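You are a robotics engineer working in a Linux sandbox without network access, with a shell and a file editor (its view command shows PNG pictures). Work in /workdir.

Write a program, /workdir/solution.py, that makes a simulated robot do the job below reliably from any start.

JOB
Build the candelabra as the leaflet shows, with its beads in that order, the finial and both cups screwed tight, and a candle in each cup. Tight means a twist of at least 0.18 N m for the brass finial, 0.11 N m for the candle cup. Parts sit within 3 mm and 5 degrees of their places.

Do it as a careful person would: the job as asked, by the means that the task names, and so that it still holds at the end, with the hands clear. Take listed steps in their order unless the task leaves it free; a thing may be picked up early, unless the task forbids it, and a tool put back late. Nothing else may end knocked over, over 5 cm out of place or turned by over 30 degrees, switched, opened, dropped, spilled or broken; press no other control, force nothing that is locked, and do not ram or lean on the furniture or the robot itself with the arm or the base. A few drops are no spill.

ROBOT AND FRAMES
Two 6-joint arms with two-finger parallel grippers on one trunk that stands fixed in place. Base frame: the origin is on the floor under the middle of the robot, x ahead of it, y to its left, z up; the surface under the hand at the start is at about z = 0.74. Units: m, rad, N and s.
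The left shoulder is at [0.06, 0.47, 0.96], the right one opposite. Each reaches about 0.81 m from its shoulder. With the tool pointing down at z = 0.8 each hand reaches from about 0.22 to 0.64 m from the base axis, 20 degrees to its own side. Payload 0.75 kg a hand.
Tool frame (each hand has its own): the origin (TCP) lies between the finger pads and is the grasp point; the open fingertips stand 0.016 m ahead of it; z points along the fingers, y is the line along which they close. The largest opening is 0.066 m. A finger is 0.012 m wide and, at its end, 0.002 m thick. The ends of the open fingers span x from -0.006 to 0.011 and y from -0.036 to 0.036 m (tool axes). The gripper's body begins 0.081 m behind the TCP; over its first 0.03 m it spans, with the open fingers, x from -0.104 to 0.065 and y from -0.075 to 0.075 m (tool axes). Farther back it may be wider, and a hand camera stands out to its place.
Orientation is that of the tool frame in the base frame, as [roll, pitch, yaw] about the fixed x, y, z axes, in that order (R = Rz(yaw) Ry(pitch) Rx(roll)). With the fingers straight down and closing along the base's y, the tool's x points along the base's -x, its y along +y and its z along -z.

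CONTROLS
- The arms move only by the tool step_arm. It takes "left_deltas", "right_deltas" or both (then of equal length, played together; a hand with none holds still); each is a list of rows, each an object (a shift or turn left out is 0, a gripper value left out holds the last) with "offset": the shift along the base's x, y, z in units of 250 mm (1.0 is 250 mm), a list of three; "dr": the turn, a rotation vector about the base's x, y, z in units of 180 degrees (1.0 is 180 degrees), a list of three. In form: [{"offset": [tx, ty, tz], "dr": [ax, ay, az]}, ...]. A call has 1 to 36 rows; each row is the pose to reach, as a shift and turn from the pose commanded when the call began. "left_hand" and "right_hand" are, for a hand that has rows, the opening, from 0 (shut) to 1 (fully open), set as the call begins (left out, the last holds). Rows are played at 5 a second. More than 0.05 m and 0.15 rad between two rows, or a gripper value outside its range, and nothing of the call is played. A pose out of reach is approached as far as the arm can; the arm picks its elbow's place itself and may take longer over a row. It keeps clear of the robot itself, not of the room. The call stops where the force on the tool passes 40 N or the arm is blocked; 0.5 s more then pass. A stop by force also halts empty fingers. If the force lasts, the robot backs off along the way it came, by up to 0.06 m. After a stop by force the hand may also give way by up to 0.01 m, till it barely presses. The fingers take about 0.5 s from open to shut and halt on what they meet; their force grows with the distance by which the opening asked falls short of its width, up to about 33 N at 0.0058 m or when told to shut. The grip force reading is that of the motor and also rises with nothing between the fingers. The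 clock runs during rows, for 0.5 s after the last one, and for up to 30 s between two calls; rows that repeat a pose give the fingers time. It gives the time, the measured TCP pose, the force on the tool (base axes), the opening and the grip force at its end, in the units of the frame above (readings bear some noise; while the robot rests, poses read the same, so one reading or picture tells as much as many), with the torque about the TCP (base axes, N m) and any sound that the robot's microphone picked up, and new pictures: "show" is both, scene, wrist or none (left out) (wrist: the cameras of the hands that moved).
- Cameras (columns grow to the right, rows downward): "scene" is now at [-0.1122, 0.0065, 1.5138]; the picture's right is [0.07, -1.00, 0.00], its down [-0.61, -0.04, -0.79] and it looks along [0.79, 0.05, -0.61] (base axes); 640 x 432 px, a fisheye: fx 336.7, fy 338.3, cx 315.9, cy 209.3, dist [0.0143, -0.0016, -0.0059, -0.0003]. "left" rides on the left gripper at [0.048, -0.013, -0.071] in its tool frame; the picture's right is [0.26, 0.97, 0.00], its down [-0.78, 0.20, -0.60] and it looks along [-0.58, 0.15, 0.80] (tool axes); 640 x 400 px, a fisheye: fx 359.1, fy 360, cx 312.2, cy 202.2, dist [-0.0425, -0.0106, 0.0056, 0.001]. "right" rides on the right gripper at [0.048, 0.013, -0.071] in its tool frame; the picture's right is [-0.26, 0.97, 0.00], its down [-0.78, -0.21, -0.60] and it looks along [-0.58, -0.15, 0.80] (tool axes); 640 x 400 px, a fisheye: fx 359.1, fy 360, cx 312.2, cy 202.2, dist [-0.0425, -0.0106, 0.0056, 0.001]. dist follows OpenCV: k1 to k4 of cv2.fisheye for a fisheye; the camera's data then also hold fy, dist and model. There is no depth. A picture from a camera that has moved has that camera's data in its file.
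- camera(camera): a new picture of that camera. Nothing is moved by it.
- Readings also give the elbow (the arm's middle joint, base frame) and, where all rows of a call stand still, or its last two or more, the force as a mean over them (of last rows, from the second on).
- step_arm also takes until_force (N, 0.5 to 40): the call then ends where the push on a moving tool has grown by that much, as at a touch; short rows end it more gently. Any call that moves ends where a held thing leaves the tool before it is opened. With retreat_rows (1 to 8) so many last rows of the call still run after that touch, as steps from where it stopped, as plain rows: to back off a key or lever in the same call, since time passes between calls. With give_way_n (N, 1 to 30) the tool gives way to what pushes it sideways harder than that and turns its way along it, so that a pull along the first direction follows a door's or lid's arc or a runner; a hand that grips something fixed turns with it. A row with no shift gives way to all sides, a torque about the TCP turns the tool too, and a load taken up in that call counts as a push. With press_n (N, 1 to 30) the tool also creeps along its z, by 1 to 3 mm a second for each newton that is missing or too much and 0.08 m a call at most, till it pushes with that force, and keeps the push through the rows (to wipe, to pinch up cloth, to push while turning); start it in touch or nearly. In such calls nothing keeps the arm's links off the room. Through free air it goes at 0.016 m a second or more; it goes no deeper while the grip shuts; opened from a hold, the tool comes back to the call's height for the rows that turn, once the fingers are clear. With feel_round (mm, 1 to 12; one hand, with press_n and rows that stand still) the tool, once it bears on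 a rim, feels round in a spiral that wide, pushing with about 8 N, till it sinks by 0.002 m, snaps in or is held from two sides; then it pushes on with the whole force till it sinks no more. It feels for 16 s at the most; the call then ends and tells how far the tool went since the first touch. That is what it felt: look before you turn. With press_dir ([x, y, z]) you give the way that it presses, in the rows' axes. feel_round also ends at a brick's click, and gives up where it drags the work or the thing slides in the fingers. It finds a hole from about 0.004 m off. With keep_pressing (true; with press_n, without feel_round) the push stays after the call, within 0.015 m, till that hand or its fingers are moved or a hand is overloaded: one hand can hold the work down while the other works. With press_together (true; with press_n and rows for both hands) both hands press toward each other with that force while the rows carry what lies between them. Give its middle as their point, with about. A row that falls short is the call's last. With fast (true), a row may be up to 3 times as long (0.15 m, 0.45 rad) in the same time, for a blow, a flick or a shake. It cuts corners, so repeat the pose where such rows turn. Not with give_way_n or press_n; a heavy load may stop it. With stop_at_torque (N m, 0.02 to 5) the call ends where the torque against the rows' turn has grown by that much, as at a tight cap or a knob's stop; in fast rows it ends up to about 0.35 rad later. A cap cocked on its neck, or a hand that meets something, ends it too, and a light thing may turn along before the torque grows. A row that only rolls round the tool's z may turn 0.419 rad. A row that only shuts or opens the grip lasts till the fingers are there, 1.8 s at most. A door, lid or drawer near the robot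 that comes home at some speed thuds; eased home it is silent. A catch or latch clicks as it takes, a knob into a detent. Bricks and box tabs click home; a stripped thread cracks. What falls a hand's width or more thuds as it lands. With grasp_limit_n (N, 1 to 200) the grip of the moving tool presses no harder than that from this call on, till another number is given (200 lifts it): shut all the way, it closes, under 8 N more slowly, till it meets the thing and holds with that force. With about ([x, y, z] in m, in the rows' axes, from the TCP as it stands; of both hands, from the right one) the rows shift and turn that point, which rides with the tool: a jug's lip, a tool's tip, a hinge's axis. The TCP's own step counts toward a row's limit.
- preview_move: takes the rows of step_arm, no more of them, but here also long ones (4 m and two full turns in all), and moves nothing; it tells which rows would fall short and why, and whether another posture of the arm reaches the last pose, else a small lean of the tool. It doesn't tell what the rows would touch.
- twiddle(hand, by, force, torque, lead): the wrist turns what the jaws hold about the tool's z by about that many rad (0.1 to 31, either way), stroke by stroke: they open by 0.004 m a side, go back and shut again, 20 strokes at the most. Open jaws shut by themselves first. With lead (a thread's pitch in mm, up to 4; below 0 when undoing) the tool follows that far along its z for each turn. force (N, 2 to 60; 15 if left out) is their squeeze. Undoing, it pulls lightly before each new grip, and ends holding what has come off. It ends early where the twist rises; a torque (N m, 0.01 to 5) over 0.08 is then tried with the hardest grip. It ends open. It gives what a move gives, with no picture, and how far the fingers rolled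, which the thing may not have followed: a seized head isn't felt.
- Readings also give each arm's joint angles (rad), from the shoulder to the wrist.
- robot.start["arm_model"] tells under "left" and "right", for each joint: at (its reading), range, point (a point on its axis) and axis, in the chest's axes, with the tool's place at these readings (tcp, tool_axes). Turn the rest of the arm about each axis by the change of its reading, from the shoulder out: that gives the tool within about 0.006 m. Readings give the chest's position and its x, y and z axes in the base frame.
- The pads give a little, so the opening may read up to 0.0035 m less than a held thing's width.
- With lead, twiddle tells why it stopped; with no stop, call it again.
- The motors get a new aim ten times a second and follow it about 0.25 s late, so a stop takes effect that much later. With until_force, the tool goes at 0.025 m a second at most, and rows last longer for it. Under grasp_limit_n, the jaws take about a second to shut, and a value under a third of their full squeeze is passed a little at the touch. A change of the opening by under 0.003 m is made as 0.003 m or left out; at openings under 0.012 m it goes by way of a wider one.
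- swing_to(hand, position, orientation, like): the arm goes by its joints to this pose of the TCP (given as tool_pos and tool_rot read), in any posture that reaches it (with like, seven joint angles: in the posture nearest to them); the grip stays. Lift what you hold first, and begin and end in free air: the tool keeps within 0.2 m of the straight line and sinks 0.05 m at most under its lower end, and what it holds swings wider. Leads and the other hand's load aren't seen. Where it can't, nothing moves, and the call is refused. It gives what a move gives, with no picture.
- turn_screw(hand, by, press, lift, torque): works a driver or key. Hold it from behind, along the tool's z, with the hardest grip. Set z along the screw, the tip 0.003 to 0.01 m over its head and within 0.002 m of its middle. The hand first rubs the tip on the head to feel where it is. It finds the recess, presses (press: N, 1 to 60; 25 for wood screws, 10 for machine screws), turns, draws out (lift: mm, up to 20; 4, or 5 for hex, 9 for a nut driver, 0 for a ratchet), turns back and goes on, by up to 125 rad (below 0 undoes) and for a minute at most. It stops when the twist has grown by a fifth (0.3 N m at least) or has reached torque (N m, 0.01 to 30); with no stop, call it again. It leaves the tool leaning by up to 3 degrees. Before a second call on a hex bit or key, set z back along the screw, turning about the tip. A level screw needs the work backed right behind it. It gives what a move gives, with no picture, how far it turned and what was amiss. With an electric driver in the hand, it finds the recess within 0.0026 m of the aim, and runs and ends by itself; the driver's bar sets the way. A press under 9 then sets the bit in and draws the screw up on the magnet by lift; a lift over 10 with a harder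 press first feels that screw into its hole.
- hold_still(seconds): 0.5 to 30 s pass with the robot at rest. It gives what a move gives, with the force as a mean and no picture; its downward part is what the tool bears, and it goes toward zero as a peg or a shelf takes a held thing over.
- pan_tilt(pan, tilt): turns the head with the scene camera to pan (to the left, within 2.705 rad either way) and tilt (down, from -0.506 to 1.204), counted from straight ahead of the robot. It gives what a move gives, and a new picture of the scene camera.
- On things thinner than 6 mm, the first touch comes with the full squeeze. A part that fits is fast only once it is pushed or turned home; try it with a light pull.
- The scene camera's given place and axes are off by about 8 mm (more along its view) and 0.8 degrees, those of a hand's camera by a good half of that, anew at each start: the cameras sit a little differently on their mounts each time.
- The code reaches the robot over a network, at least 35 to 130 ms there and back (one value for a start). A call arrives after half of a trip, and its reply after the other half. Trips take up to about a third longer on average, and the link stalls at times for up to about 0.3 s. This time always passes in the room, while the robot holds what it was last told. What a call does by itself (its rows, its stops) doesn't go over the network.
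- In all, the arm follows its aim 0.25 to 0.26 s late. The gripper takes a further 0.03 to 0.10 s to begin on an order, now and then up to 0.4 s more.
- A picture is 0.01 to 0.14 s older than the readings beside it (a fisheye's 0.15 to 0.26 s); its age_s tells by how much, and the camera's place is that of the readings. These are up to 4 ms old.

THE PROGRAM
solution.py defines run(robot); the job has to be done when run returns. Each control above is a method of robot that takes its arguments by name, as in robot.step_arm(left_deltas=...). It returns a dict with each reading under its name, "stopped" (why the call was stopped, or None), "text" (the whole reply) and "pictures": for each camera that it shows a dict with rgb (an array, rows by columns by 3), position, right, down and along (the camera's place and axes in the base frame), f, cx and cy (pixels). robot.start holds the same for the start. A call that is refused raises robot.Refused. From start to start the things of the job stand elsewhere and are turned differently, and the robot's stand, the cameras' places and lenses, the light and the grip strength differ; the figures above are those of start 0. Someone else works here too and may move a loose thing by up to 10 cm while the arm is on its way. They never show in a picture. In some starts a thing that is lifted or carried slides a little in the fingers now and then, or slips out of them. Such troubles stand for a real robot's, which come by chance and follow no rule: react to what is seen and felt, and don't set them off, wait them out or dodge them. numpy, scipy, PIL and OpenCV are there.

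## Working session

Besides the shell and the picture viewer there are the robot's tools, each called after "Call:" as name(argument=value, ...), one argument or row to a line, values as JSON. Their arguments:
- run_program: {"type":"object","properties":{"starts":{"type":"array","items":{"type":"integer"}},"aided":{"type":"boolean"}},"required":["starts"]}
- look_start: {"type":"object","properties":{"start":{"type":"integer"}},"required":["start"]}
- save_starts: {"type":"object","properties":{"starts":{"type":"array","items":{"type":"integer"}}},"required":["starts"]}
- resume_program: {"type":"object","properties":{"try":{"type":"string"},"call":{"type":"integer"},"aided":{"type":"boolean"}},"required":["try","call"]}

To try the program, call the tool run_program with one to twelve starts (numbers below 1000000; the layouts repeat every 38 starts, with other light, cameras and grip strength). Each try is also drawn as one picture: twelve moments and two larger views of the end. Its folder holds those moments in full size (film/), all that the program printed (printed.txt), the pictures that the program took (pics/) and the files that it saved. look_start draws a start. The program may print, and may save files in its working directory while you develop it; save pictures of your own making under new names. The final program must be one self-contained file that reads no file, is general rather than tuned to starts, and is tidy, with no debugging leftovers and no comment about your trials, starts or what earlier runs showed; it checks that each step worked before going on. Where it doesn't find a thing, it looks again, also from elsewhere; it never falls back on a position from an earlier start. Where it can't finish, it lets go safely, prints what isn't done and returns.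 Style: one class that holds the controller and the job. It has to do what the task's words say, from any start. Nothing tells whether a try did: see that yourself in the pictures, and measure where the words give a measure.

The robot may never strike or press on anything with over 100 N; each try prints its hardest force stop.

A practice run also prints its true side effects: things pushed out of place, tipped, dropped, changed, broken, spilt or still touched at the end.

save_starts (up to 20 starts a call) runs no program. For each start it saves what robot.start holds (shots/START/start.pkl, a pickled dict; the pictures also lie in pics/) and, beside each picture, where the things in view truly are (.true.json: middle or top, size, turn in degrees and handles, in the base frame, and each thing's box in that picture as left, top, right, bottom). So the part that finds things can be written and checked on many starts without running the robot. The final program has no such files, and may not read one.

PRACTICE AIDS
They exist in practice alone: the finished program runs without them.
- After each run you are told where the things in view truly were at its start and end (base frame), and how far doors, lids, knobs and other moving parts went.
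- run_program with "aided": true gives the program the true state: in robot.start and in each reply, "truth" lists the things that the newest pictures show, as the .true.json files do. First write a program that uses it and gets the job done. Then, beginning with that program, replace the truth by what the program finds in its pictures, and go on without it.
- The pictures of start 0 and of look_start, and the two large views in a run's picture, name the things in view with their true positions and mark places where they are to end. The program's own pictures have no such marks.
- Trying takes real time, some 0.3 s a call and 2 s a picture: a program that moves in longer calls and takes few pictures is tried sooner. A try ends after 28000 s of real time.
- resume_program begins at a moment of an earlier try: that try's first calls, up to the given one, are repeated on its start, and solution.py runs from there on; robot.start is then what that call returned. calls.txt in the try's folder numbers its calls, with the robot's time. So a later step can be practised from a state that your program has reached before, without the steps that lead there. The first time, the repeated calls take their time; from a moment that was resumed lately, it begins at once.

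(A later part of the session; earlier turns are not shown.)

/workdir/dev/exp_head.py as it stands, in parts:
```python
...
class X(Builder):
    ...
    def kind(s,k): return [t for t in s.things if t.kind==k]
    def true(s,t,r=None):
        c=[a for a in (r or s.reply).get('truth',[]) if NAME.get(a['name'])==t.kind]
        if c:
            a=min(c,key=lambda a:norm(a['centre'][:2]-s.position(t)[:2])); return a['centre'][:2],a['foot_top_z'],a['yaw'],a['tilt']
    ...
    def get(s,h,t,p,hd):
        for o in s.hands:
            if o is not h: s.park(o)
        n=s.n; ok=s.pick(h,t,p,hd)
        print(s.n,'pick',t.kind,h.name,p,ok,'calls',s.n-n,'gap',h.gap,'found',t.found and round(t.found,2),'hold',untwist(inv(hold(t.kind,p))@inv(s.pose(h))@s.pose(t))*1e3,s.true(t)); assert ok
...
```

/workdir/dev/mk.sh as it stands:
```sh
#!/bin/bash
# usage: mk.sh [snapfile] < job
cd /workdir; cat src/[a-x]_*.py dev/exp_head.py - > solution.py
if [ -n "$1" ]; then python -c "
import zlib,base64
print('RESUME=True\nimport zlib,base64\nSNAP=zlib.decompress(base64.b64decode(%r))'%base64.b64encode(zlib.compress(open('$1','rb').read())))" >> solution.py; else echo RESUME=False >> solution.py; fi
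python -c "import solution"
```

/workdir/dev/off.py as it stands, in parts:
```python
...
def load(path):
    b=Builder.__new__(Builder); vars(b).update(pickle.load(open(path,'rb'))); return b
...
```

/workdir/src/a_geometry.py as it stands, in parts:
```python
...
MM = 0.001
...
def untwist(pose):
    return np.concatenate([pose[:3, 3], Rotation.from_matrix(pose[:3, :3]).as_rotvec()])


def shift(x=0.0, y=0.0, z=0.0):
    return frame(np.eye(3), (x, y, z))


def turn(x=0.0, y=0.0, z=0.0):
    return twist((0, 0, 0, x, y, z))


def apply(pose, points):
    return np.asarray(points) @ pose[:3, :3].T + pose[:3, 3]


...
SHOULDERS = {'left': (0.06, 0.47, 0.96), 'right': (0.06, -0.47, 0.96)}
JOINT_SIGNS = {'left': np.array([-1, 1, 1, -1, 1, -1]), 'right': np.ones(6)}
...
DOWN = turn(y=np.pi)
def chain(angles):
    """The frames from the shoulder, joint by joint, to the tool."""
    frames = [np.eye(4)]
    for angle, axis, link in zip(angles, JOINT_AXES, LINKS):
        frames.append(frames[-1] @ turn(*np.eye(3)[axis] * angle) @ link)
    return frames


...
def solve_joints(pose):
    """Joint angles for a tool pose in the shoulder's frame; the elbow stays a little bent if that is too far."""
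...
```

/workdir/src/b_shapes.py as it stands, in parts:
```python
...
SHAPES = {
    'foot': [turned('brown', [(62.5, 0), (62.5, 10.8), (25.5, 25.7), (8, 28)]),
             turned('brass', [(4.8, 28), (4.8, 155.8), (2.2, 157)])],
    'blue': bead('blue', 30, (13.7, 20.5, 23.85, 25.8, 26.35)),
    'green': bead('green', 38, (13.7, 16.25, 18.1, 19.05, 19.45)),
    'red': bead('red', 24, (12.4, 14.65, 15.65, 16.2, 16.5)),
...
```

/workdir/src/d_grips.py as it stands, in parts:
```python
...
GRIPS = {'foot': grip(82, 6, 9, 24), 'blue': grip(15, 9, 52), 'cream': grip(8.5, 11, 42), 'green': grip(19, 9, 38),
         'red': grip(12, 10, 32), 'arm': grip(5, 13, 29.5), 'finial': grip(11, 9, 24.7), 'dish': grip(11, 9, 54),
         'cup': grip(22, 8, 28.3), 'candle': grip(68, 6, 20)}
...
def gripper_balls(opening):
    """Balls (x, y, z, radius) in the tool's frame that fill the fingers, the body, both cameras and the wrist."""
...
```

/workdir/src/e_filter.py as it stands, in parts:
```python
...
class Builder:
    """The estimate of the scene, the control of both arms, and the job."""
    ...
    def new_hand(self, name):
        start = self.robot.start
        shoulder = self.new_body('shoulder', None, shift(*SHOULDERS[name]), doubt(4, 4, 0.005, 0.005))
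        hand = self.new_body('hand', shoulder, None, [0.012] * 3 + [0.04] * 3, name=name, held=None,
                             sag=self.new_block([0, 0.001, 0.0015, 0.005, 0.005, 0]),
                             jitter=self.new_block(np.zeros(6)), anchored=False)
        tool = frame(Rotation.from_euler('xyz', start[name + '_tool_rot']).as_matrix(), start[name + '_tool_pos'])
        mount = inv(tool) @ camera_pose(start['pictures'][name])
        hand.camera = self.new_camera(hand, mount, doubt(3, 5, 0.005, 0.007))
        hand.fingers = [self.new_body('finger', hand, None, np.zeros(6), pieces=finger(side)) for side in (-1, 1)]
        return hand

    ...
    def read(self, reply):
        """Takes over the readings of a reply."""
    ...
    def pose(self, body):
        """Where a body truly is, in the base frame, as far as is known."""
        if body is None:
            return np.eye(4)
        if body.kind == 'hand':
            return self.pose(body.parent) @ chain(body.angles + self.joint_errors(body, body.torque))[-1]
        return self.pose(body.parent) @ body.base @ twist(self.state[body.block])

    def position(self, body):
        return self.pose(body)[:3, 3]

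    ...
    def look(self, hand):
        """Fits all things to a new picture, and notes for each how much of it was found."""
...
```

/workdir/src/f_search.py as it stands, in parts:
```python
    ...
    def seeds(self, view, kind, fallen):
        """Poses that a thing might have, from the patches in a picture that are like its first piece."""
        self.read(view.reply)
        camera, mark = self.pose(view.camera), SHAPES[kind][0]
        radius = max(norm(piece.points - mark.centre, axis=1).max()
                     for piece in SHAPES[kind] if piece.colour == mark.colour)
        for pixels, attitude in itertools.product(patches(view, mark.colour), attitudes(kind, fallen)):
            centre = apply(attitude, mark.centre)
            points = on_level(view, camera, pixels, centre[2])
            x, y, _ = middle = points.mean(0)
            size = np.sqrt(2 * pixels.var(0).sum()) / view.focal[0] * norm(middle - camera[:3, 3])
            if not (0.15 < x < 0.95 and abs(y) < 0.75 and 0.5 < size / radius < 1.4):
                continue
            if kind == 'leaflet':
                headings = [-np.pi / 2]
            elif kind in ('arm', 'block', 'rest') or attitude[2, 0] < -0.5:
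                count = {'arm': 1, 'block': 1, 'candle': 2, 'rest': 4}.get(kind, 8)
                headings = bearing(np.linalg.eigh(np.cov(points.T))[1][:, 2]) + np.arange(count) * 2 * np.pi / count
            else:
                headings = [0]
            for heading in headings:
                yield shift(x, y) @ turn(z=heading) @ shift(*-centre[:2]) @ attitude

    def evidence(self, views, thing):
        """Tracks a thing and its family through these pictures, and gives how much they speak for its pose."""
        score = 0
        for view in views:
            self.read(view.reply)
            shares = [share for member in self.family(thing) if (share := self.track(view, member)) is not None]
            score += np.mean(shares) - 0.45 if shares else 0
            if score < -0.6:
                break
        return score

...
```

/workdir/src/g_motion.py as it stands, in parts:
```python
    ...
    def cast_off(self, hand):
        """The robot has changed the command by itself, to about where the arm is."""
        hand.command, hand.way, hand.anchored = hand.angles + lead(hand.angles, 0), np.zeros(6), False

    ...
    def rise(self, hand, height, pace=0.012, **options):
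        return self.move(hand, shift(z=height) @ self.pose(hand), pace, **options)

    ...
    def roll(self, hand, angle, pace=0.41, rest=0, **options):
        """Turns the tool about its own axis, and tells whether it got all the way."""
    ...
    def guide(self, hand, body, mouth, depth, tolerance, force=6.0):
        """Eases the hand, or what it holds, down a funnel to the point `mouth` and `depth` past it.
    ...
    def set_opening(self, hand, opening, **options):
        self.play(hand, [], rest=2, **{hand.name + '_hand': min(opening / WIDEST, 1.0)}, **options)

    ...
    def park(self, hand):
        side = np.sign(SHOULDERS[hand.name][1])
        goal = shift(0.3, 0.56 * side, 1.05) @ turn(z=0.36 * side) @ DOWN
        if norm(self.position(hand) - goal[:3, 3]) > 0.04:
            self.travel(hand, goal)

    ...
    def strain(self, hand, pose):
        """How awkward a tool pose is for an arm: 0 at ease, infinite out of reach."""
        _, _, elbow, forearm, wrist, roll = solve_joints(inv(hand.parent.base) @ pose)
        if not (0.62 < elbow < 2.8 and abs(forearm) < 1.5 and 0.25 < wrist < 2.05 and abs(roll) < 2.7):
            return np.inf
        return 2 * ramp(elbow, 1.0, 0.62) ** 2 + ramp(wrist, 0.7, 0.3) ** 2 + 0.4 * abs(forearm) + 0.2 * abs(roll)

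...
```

View /workdir/view/a.png

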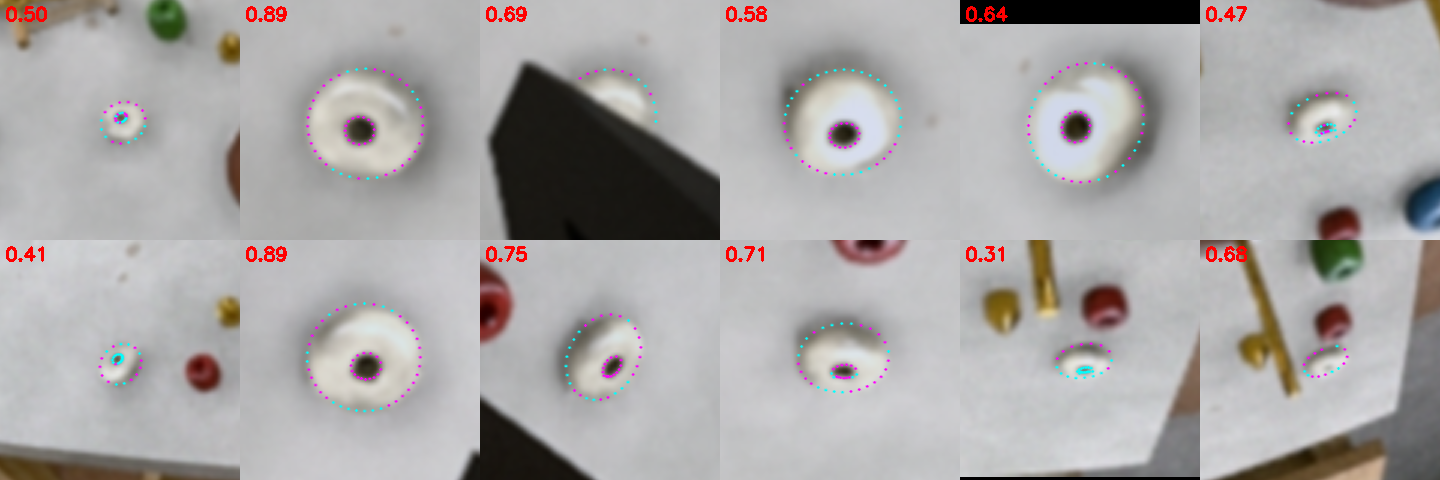

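```bash
cd /workdir && sed -i 's/shift(\*SHOULDERS\[name\]), doubt(4, 4, 0.005, 0.005)/shift(*SHOULDERS[name]), doubt(7, 4, 0.005, 0.005)/' src/e_filter.py && sed -i 's/np.mean(shares) - 0.45/np.mean(shares) - 0.42/; s/0.5 < size \/ radius/0.35 < size \/ radius/' src/f_search.py && dev/mk.sh <<'E'
def job(s,robot):
    for h in s.hands: s.park(h)
    rng=np.random.default_rng(0); out=[]
    while len(out)<700:
        h=s.hands[rng.integers(2)]; g=np.sign(SHOULDERS[h.name][1])
        P=shift(rng.uniform(.18,.36),g*rng.uniform(-.2,.6),rng.choice([.76,.775,.82,.9]))@turn(z=rng.uniform(-3.14,3.14))@turn(y=-rng.choice([-.25,0,0,.2,.35,.5,.65]))@DOWN
        if not np.isfinite(s.strain(h,P)+s.strain(h,shift(z=.07)@P)): continue
        C=h.parent.base@chain(h.command)[-1]; q=solve_joints(inv(h.parent.base)@shift(z=.07)@P)
        Q=[shift(z=.05*(k<1))@h.parent.base@chain(h.command+(q-h.command)*k)[-1] for k in (.5,1)]+[P]
        rows=[{'offset':((p-C)[:3,3]/.25).tolist(),'dr':(untwist(p@inv(C))[3:]/np.pi).tolist()} for p in Q]
        try: t=robot.preview_move(**{h.name+'_deltas':rows})['text']
        except robot.Refused as e: t='REF '+str(e)
        out.append((h.name,P,t))
    pickle.dump(out,open('prev.pkl','wb'))
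E
export OMP_NUM_THREADS=1 OPENBLAS_NUM_THREADS=1; python dev/det.py 021_start9
```

```text
021_start9 32s foot 2mm 4.1/0.0 | blue 3mm 3.9/0.0 | green 3mm 3.2/0.0 | red 3mm 4.1/0.0 | dish 1mm 4.2/3.7 | dish 2mm 3.5/0.0 | block 1mm 5.5/0.0 | leaflet 7mm 3.8/0.9 | arm 2mm 3.3/0.0 | cup 0mm 2.9/2.2 | cup 1mm 2.2/0.0 | finial 1mm 4.5/0.0 | cream 2mm 1.6/0.0 | rest 2mm 3.2/0.0
```

Call:
run_program(
  starts=[21],
  aided=true,
)

```text
start 21: the program ran to its end; ended at 92 s after 704 calls; force stops 0; side effects: none; picture: runs/023_start21/film.png
truly, at the start (base frame, m): candelabra foot middle [0.258, -0.044, 0.818], turned -133.0 degrees; blue clay bead middle [0.292, 0.309, 0.755], turned 6.0 degrees; cream clay bead middle [0.203, 0.332, 0.748], turned -115.0 degrees; green clay bead middle [0.226, 0.2, 0.759], turned 43.0 degrees; candelabra arm middle [0.504, 0.159, 0.76], turned -102.0 degrees; red clay bead middle [0.314, 0.139, 0.752], turned -96.0 degrees; drip dish middle [0.449, -0.03, 0.746], turned 87.0 degrees; beeswax candle middle [0.526, -0.203, 0.795], turned -63.0 degrees; drip dish middle [0.409, -0.165, 0.746], turned -103.0 degrees; beeswax candle middle [0.558, -0.265, 0.795], turned -63.0 degrees; brass finial middle [0.436, 0.081, 0.756], turned 143.0 degrees; candle cup middle [0.48, -0.114, 0.757], turned -110.0 degrees; candle cup middle [0.334, -0.381, 0.757], turned 74.0 degrees; candle block middle [0.542, -0.234, 0.753], turned -63.0 degrees; arm rest middle [0.495, 0.253, 0.747], turned -82.0 degrees; leaflet middle [0.678, 0.074, 0.873], turned -96.0 degrees
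truly, at the end (base frame, m): candelabra foot middle [0.258, -0.044, 0.818], turned -133.0 degrees; blue clay bead middle [0.292, 0.309, 0.755], turned 6.0 degrees; cream clay bead middle [0.203, 0.332, 0.748], turned -115.0 degrees; green clay bead middle [0.226, 0.2, 0.759], turned 43.0 degrees; candelabra arm middle [0.504, 0.159, 0.76], turned -102.0 degrees; red clay bead middle [0.314, 0.139, 0.752], turned -96.0 degrees; drip dish middle [0.449, -0.03, 0.746], turned 87.0 degrees; beeswax candle middle [0.526, -0.203, 0.795], turned -63.0 degrees; drip dish middle [0.409, -0.165, 0.746], turned -103.0 degrees; beeswax candle middle [0.558, -0.265, 0.795], turned -63.0 degrees; brass finial middle [0.436, 0.081, 0.756], turned 143.0 degrees; candle cup middle [0.48, -0.114, 0.757], turned -110.0 degrees; candle cup middle [0.334, -0.381, 0.757], turned 74.0 degrees
```

```bash
cd /workdir && cat > /tmp/s.py <<'E'
import pickle,re,collections,glob
o=pickle.load(open(glob.glob('/workdir/runs/023*/prev.pkl')[0],'rb'))
c=collections.Counter(re.sub(r'left|right','H',re.sub(r'-?[\d.]+','#',t)) for _,_,t in o)
for k,v in c.most_common(8): print(v,k[:500])
E
python /tmp/s.py
```

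```text
492 every row is in reach
58 H hand would fall short: row # (row #: the arm would meet the robot's body; short by # m and # rad; no clear posture reaches the last pose from here; it does with the tool turned by [#, #, #] rad about the base axes)
50 H hand would fall short: row #, # (row #: joint # at its end (# is at the shoulder); short by # m and # rad; another posture of the arm reaches the last pose)
44 H hand would fall short: row #, # (row #: the arm would meet the robot's body; short by # m and # rad; no clear posture reaches the last pose from here)
39 H hand would fall short: row # (row #: the arm would meet the robot's body; short by # m and # rad; no clear posture reaches the last pose from here)
12 H hand would fall short: row #, # (row #: joint # at its end (# is at the shoulder); short by # m and # rad; no clear posture reaches the last pose from here)
3 H hand would fall short: row #, # (row #: the arm would meet the robot's body; short by # m and # rad; no clear posture reaches the last pose from here; it does with the tool turned by [#, #, #] rad about the base axes)
2 H hand would fall short: row #, # (row #: joint # at its end (# is at the shoulder); short by # m and # rad; no clear posture reaches the last pose from here; it does with the tool turned by [#, #, #] rad about the base axes)
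```

```bash
cd /workdir && cat > /tmp/s.py <<'E'
exec(open('/workdir/dev/off.py').read())
import re
from scipy.optimize import differential_evolution
o=pickle.load(open(glob.glob('/workdir/runs/023*/prev.pkl')[0],'rb'))
np.set_printoptions(precision=3)
J=[(re.search(r'joint (\d)',t).group(1),n,solve_joints(inv(shift(*SHOULDERS[n]))@P).round(2)) for n,P,t in o if 'at its end' in t]
print(len(J),J[:6])
o=[x for x in o if 'at its end' not in x[2]]
bad=np.array(['body' in t for _,_,t in o]); P=np.array([p for _,p,_ in o])
B=gripper_balls(.066); C=(P[:,None,:3,:3]@B[:,:3,None])[...,0]+P[:,None,:3,3]
im=np.full((800,1400,3),255,np.uint8)
for (n,p,t),b,c in zip(o,bad,C):
    k={.76:0,.775:0,.82:1,.9:2}[round(p[2,3],3)]
    cv2.circle(im,(int(700-p[1,3]*1100),int(260*k+250-(p[0,3]-.17)*1200)),4,(0,0,255) if b else (0,160,0),-1 if n=='left' else 1)
for k in range(3):
    for x in (.2,.25,.3): cv2.line(im,(0,int(260*k+250-(x-.17)*1200)),(1400,int(260*k+250-(x-.17)*1200)),(200,200,200))
for y in np.arange(-.6,.61,.2): cv2.line(im,(int(700-y*1100),0),(int(700-y*1100),800),(200,200,200))
cv2.imwrite('/workdir/view/a.png',im)
E
python /tmp/s.py
```

```text
64 [('6', 'right', array([ 0.64, -0.05,  2.2 ,  0.  ,  1.  , -2.48])), ('6', 'right', array([ 0.71, -0.04,  2.23,  0.31,  1.18, -2.34])), ('6', 'right', array([ 1.14,  0.44,  1.82,  0.14,  1.04, -2.55])), ('6', 'left', array([-1.03,  0.17,  2.52, -0.  ,  0.45,  2.27])), ('6', 'right', array([ 1.13,  1.05,  0.86,  0.2 ,  1.28, -1.9 ])), ('6', 'left', array([-0.91,  0.8 ,  1.54, -0.42,  1.35,  2.63]))]
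```

View /workdir/view/a.png

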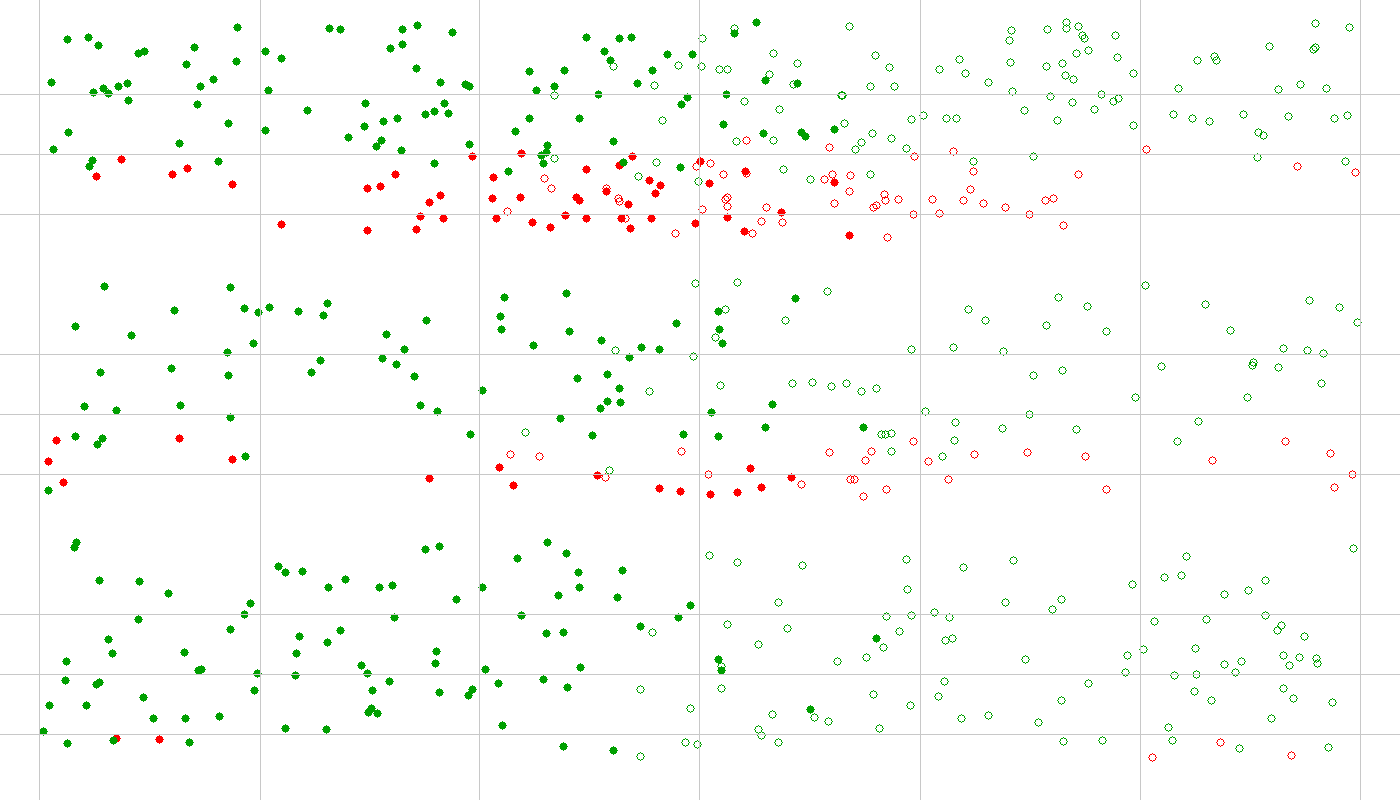

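```bash
cd /workdir && sed -i '/^im=/,$d' /tmp/s.py && cat >> /tmp/s.py <<'E'
far=np.array([norm(p[:2,3]-SHOULDERS[n][:2])>.2 for n,p,_ in o])
def dist(q,C=C):
    d=np.stack([C[...,0]-q[0],np.maximum(C[...,2]-q[1],q[2]-C[...,2])],-1)
    return (np.where((d>0).all(-1),norm(d,axis=-1),d.max(-1))-B[:,3]).min(1)
def f(q): return np.logaddexp(0,np.where(bad,1,-1)*dist(q)/.002)[far].sum()
r=differential_evolution(f,[(.15,.25),(.75,.95),(.6,.86)],seed=0,tol=1e-3); print(r.x,r.fun); d=dist(r.x)
print('bad but clear',np.sort(d[bad&far])[-12:]); print('good but not',np.sort(d[~bad&far])[:12])
print('near: bad',np.sort(d[bad&~far])[-12:]); print([ (p[:3,3],solve_joints(inv(shift(*SHOULDERS[n]))@p)) for (n,p,_),b,k in zip(o,bad,d) if b and k>.015])
L=pickle.load(open(glob.glob('/workdir/runs/023*/log.pkl')[0],'rb')); m=L[0]['arm_model']['right']; print(m)
import json
near=set()
for s in range(38):
    for c in ('scene','left','right'):
        for a in json.load(open(f'/workdir/shots/{s}/pics/000_{c}.true.json'))['things']:
            if a['centre'][0]<.265: near.add((s,a['name'],*a['centre'][:2]))
print(sorted(near))
E
python /tmp/s.py | tail -n +2 | cut -c1-2200
```

```text
[0.184 0.818 0.633] 16.158796458441593
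bad but clear [-0.003 -0.003 -0.003 -0.003 -0.003 -0.002 -0.002 -0.002 -0.     0.     0.002  0.002]
good but not [-0.005 -0.003 -0.002 -0.002 -0.001  0.002  0.004  0.004  0.004  0.004  0.005  0.005]
near: bad [-0.004 -0.004 -0.003  0.003  0.004  0.005  0.014  0.064  0.064  0.066  0.066  0.066]
[(array([0.196, 0.53 , 0.9  ]), array([-0.052, -0.556,  2.684,  0.382,  1.119, -1.964])), (array([ 0.193, -0.474,  0.9  ]), array([-0.026, -0.655,  2.69 , -0.   ,  1.106,  0.649])), (array([0.195, 0.491, 0.9  ]), array([ 0.156, -0.634,  2.68 ,  0.   ,  1.096, -1.674])), (array([ 0.181, -0.411,  0.9  ]), array([ 0.227, -0.471,  2.607,  0.161,  1.21 ,  0.578])), (array([ 0.182, -0.538,  0.9  ]), array([ 0.152, -0.268,  2.596, -0.457,  1.332,  2.583]))]
{'at': [0.18815, 0.0459, 0.0, 1.73119, -0.00209, 1.37584, 0.185], 'range': [[-3.05433, 3.05433], [-1.81514, 1.22173], [0.0, 0.0], [0.03491, 3.10669], [-3.05433, 3.05433], [-1.8326, 2.19911], [-3.05433, 3.05433]], 'point': [[0.06, -0.47, -0.048], [0.06, -0.47, 0.0], [0.06, -0.47, 0.0], [0.132, -0.4563, 0.2969], [0.3243, -0.4197, 0.256], [0.4204, -0.4014, 0.2355], [0.4193, -0.4018, 0.1307]], 'axis': [[0.0, 0.0, 1.0], [-0.1871, 0.9823, 0.0], [0.0, 0.0, 0.0], [-0.1871, 0.9823, 0.0], [0.9615, 0.1831, -0.2049], [-0.1875, 0.9823, -0.0021], [-0.0109, -0.0042, -0.9999]], 'slides': [False, False, False, False, False, False, False], 'tcp': [0.4183, -0.4022, 0.0357], 'tool_axes': [[-0.9999, -0.0027, 0.0101], [-0.0028, 1.0, -0.0042], [-0.0101, -0.0042, -0.9999]]}
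[(1, 'brass finial', 0.245, 0.022), (1, 'drip dish', 0.232, 0.172), (2, 'cream clay bead', 0.247, 0.277), (3, 'brass finial', 0.254, 0.036), (7, 'candle cup', 0.228, -0.252), (7, 'drip dish', 0.233, -0.031), (7, 'red clay bead', 0.24, 0.064), (8, 'blue clay bead', 0.232, 0.304), (8, 'cream clay bead', 0.258, 0.224), (12, 'brass finial', 0.218, 0.112), (13, 'blue clay bead', 0.259, 0.467), (15, 'candle cup', 0.218, 0.093), (15, 'drip dish', 0.244, -0.138), (15, 'red clay bead', 0.259, 0.232), (16, 'brass finial', 0.256, -0.069), (16, 'red clay bead', 0.232, 0.182), (18, 'drip dish', 0.241, -0.299), (18, 'green clay bead', 0.253, 0.28), (20, 'brass finial', 0.246, -0.062), (20, 'drip dish', 0.264, 0.069), (21, 'candelabra foot', 0.258, -0.044), (21, 'cream clay bead', 0.203, 0.332), (21, 'green clay bead', 0.226, 0.2), (22, 'brass finial', 0.246, -0.078), (22, 'red clay bead', 0.25, 0.381), (24, 'cream clay bead', 0.253, 0.016), (24, 'drip dish', 0.246, -0.124), (29, 'cream clay bead', 0.251, 0.198), (29, 'drip dish', 0.242, 0.116), (37, 'green clay bead', 0.264, 0.25)]
```

```bash
cd /workdir && dev/mk.sh runs/016_start13/snap_snug.pkl <<'E'
def job(s,robot):
    s.stock=vars(s).pop('things')
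    for t in s.stock: t.located=True; t.pieces=SHAPES[t.kind]
    h=s.hands[0]; t=s.kind('finial')[0]; foot=s.stock[0]; g=GRIPS['finial']; s.cast_off(h)
    def yaw():
        tr=robot.camera(camera='left'); a,b=s.true(t,tr),s.true(foot,tr); return (a[2]-b[2])%360,b[0],b[2]
    def regrip(z=.021):
        s.set_opening(h,g.opening); s.roll(h,-h.command[5]); Builder.look(s,h)
        if s.position(h)[2]<s.position(t)[2]+z-.001: s.rise(h,.012)
        s.guide(h,h,apply(s.pose(t),(0,0,z)),0,.4*MM); s.set_opening(h,0); return ((s.position(h)-s.position(t))*1e3)
    print('snug',yaw())
    for name,z,ang,pace,n,kw in (('fast',.021,.5,.41,3,{}),('mid',.021,.4,.1,3,{}),('deep',.017,.4,.1,3,{}),('stop',.021,.8,.1,2,{'stop_at_torque':.2})):
        for k in range(n):
            e=regrip(z); ok=s.roll(h,ang,pace,**kw); r=s.reply; print(name,e,ok,round(h.angles[5],2),r['left_torque'][2],r['left_wrist_force'],h.gap,yaw())
        for k in range(2): regrip(); s.roll(h,-.6,.2); print('  undo',s.reply['left_torque'][2],yaw())
        regrip(); s.roll(h,2.5,stop_at_torque=.08); print('  snug',yaw())
    s.set_opening(h,g.opening)
E
```

```text
(no output)
```

Call:
resume_program(
  try="016_start13",
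  call=371,
  aided=true,
)

```text
start 13: the program ran to its end; ended at 1080 s after 713 calls; force stops 0; side effects: none; picture: runs/024_start13/film.png
truly, at the start (base frame, m): candelabra foot middle [0.421, 0.073, 0.818], turned -54.0 degrees; blue clay bead middle [0.259, 0.467, 0.755], turned -84.0 degrees; cream clay bead middle [0.311, 0.224, 0.748], turned -178.0 degrees; green clay bead middle [0.494, 0.215, 0.759], turned -60.0 degrees; candelabra arm middle [0.378, 0.439, 0.75], turned -101.0 degrees; red clay bead middle [0.505, 0.315, 0.752], turned -90.0 degrees; drip dish middle [0.273, -0.118, 0.746], turned 121.0 degrees; beeswax candle middle [0.462, -0.193, 0.795], turned -104.0 degrees; drip dish middle [0.272, -0.028, 0.746], turned 177.0 degrees; beeswax candle middle [0.445, -0.261, 0.795], turned -104.0 degrees; brass finial middle [0.497, -0.064, 0.756], turned 116.0 degrees; candle cup middle [0.272, 0.12, 0.757], turned -49.0 degrees; candle cup middle [0.336, -0.24, 0.757], turned -8.0 degrees; candle block middle [0.454, -0.227, 0.753], turned -104.0 degrees; arm rest middle [0.404, 0.318, 0.747], turned -92.0 degrees; leaflet middle [0.678, 0.01, 0.873], turned -102.0 degrees
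truly, at the end (base frame, m): candelabra foot middle [0.419, 0.072, 0.818], turned -67.0 degrees; blue clay bead middle [0.418, 0.073, 0.783], turned -143.0 degrees; cream clay bead middle [0.418, 0.072, 0.806], turned -104.0 degrees; green clay bead middle [0.418, 0.072, 0.833], turned -35.0 degrees; candelabra arm middle [0.418, 0.072, 0.862], turned 30.0 degrees; red clay bead middle [0.418, 0.072, 0.872], turned -132.0 degrees; drip dish middle [0.273, -0.118, 0.746], turned 121.0 degrees; beeswax candle middle [0.462, -0.193, 0.795], turned -104.0 degrees; drip dish middle [0.272, -0.028, 0.746], turned 177.0 degrees; beeswax candle middle [0.445, -0.261, 0.795], turned -104.0 degrees; brass finial middle [0.419, 0.072, 0.899], turned 164.0 degrees; candle cup middle [0.272, 0.12, 0.757], turned -49.0 degrees; candle cup middle [0.336, -0.24, 0.757], turned -8.0 degrees; leaflet middle [0.678, 0.01, 0.873], turned -102.0 degrees; arm rest middle [0.404, 0.318, 0.747], turned -92.0 degrees; candle block middle [0.454, -0.227, 0.753], turned -104.0 degrees
snug (230.0, [0.419, 0.072], -57.0)
fast [ 0.5  0.9 19.8] True 0.46 0.06 [3.1, -3.5, -0.3] 0.0256 (216.0, [0.419, 0.072], -57.0)
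fast [ 0.7  0.8 23.2] True 0.46 0.16 [-1.4, 3.2, -0.4] 0.0253 (210.0, [0.419, 0.072], -67.0)
fast [-0.2 -0.2 20.6] True 0.46 0.27 [4.7, -6.9, 3.2] 0.0256 (209.0, [0.419, 0.072], -67.0)
  undo -0.16 (210.0, [0.419, 0.072], -67.0)
  undo -0.16 (210.0, [0.419, 0.072], -67.0)
  # 588 ['stopped in row 2 (left hand): the torque grew by the amount asked; the commanded pose is now the measured one']
  snug (211.0, [0.419, 0.072], -67.0)
mid [-0.   0.1 19.7] True 0.36 0.2 [3.2, -3.9, 1.8] 0.025 (210.0, [0.419, 0.072], -67.0)
mid [ 0.1  0.  23.6] True 0.35 0.08 [-1.9, 0.1, 0.6] 0.0253 (210.0, [0.418, 0.072], -68.0)
mid [ 0.9  0.4 25.1] True 0.36 0.08 [-2.5, 3.0, 0.7] 0.0253 (209.0, [0.418, 0.072], -68.0)
  undo -0.16 (212.0, [0.418, 0.072], -68.0)
  undo -0.04 (244.0, [0.419, 0.072], -67.0)
  # 791 ['stopped in row 3 (left hand): the torque grew by the amount asked; the commanded pose is now the measured one']
  snug (228.0, [0.419, 0.072], -67.0)
deep [ 0.3  0.7 17. ] True 0.37 0.26 [-3.2, 2.6, 0.8] 0.0253 (214.0, [0.419, 0.072], -67.0)
deep [-0.2  0.3 17. ] True 0.37 0.26 [-4.2, 3.8, -0.1] 0.0253 (212.0, [0.419, 0.072], -67.0)
deep [ 0.1  0.5 15.9] True 0.38 0.17 [-4.9, 3.0, 0.7] 0.025 (209.0, [0.419, 0.072], -67.0)
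  undo -0.14 (211.0, [0.419, 0.072], -67.0)
  undo -0.17 (214.0, [0.419, 0.072], -67.0)
  # 977 ['stopped in row 2 (left hand): the torque grew by the amount asked; the commanded pose is now the measured one']
  snug (212.0, [0.419, 0.072], -67.0)
  # 983 ['stopped in row 3 (left hand): the torque grew by the amount asked; the commanded pose is now the measured one']
stop [ 0.6  0.7 20.3] False 0.03 -0.11 [-0.9, 0.8, -0.8] 0.0253 (212.0, [0.419, 0.072], -67.0)
  # 989 ['stopped in row 3 (left hand): the torque grew by the amount asked; the commanded pose is now the measured one']
stop [ 0.6  0.6 20. ] False 0.04 -0.09 [0.0, 1.1, -0.9] 0.0253 (211.0, [0.419, 0.072], -67.0)
  undo -0.05 (242.0, [0.419, 0.072], -67.0)
  undo -0.02 (274.0, [0.419, 0.072], -67.0)
  # 1059 ['stopped in row 3 (left hand): the torque grew by the amount asked; the commanded pose is now the measured one']
  snug (230.0, [0.419, 0.072], -67.0)
```

```bash
cd /workdir && cat > /tmp/s.py <<'E'
exec(open('/workdir/dev/off.py').read())
L=pickle.load(open('/workdir/runs/024_start13/log.pkl','rb'))
R=turn(z=.83)[:3,:3]; c=np.zeros(3); A=[]
for r in L:
    q=np.delete(r['left_joint angles'],2)*JOINT_SIGNS['left']; rows=r['call'][1].get('left_deltas',[{}])
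    c=c+np.array(rows[-1].get('offset',[0,0,0]))*.25
    A.append(np.r_[R@chain(q)[-1][:3,3],R@c,q,len(r['pictures'])*1e-3]*1e3)
A=np.array(A); A[:,:12]-=np.median(A[:,:12],0)
im=np.full((900,1500,3),255,np.uint8); n0,n1=60,360
for k in range(3):
    y0=150+300*k; sc=(25,25,8)[k]
    for v in (-1,0,1): cv2.line(im,(0,y0+v*sc),(1500,y0+v*sc),(210,210,210))
    for j,col in ((k,(0,0,255)),(k+3,(255,0,0))): cv2.polylines(im,[np.c_[np.arange(n1-n0)*5,y0-A[n0:n1,j]*sc].astype(np.int32)],False,col,1,cv2.LINE_AA)
for i in np.flatnonzero(A[n0:n1,12]): cv2.line(im,(i*5,0),(i*5,900),(0,180,0))
cv2.imwrite('/workdir/view/a.png',im)
E
python /tmp/s.py
```

```text
(no output)
```

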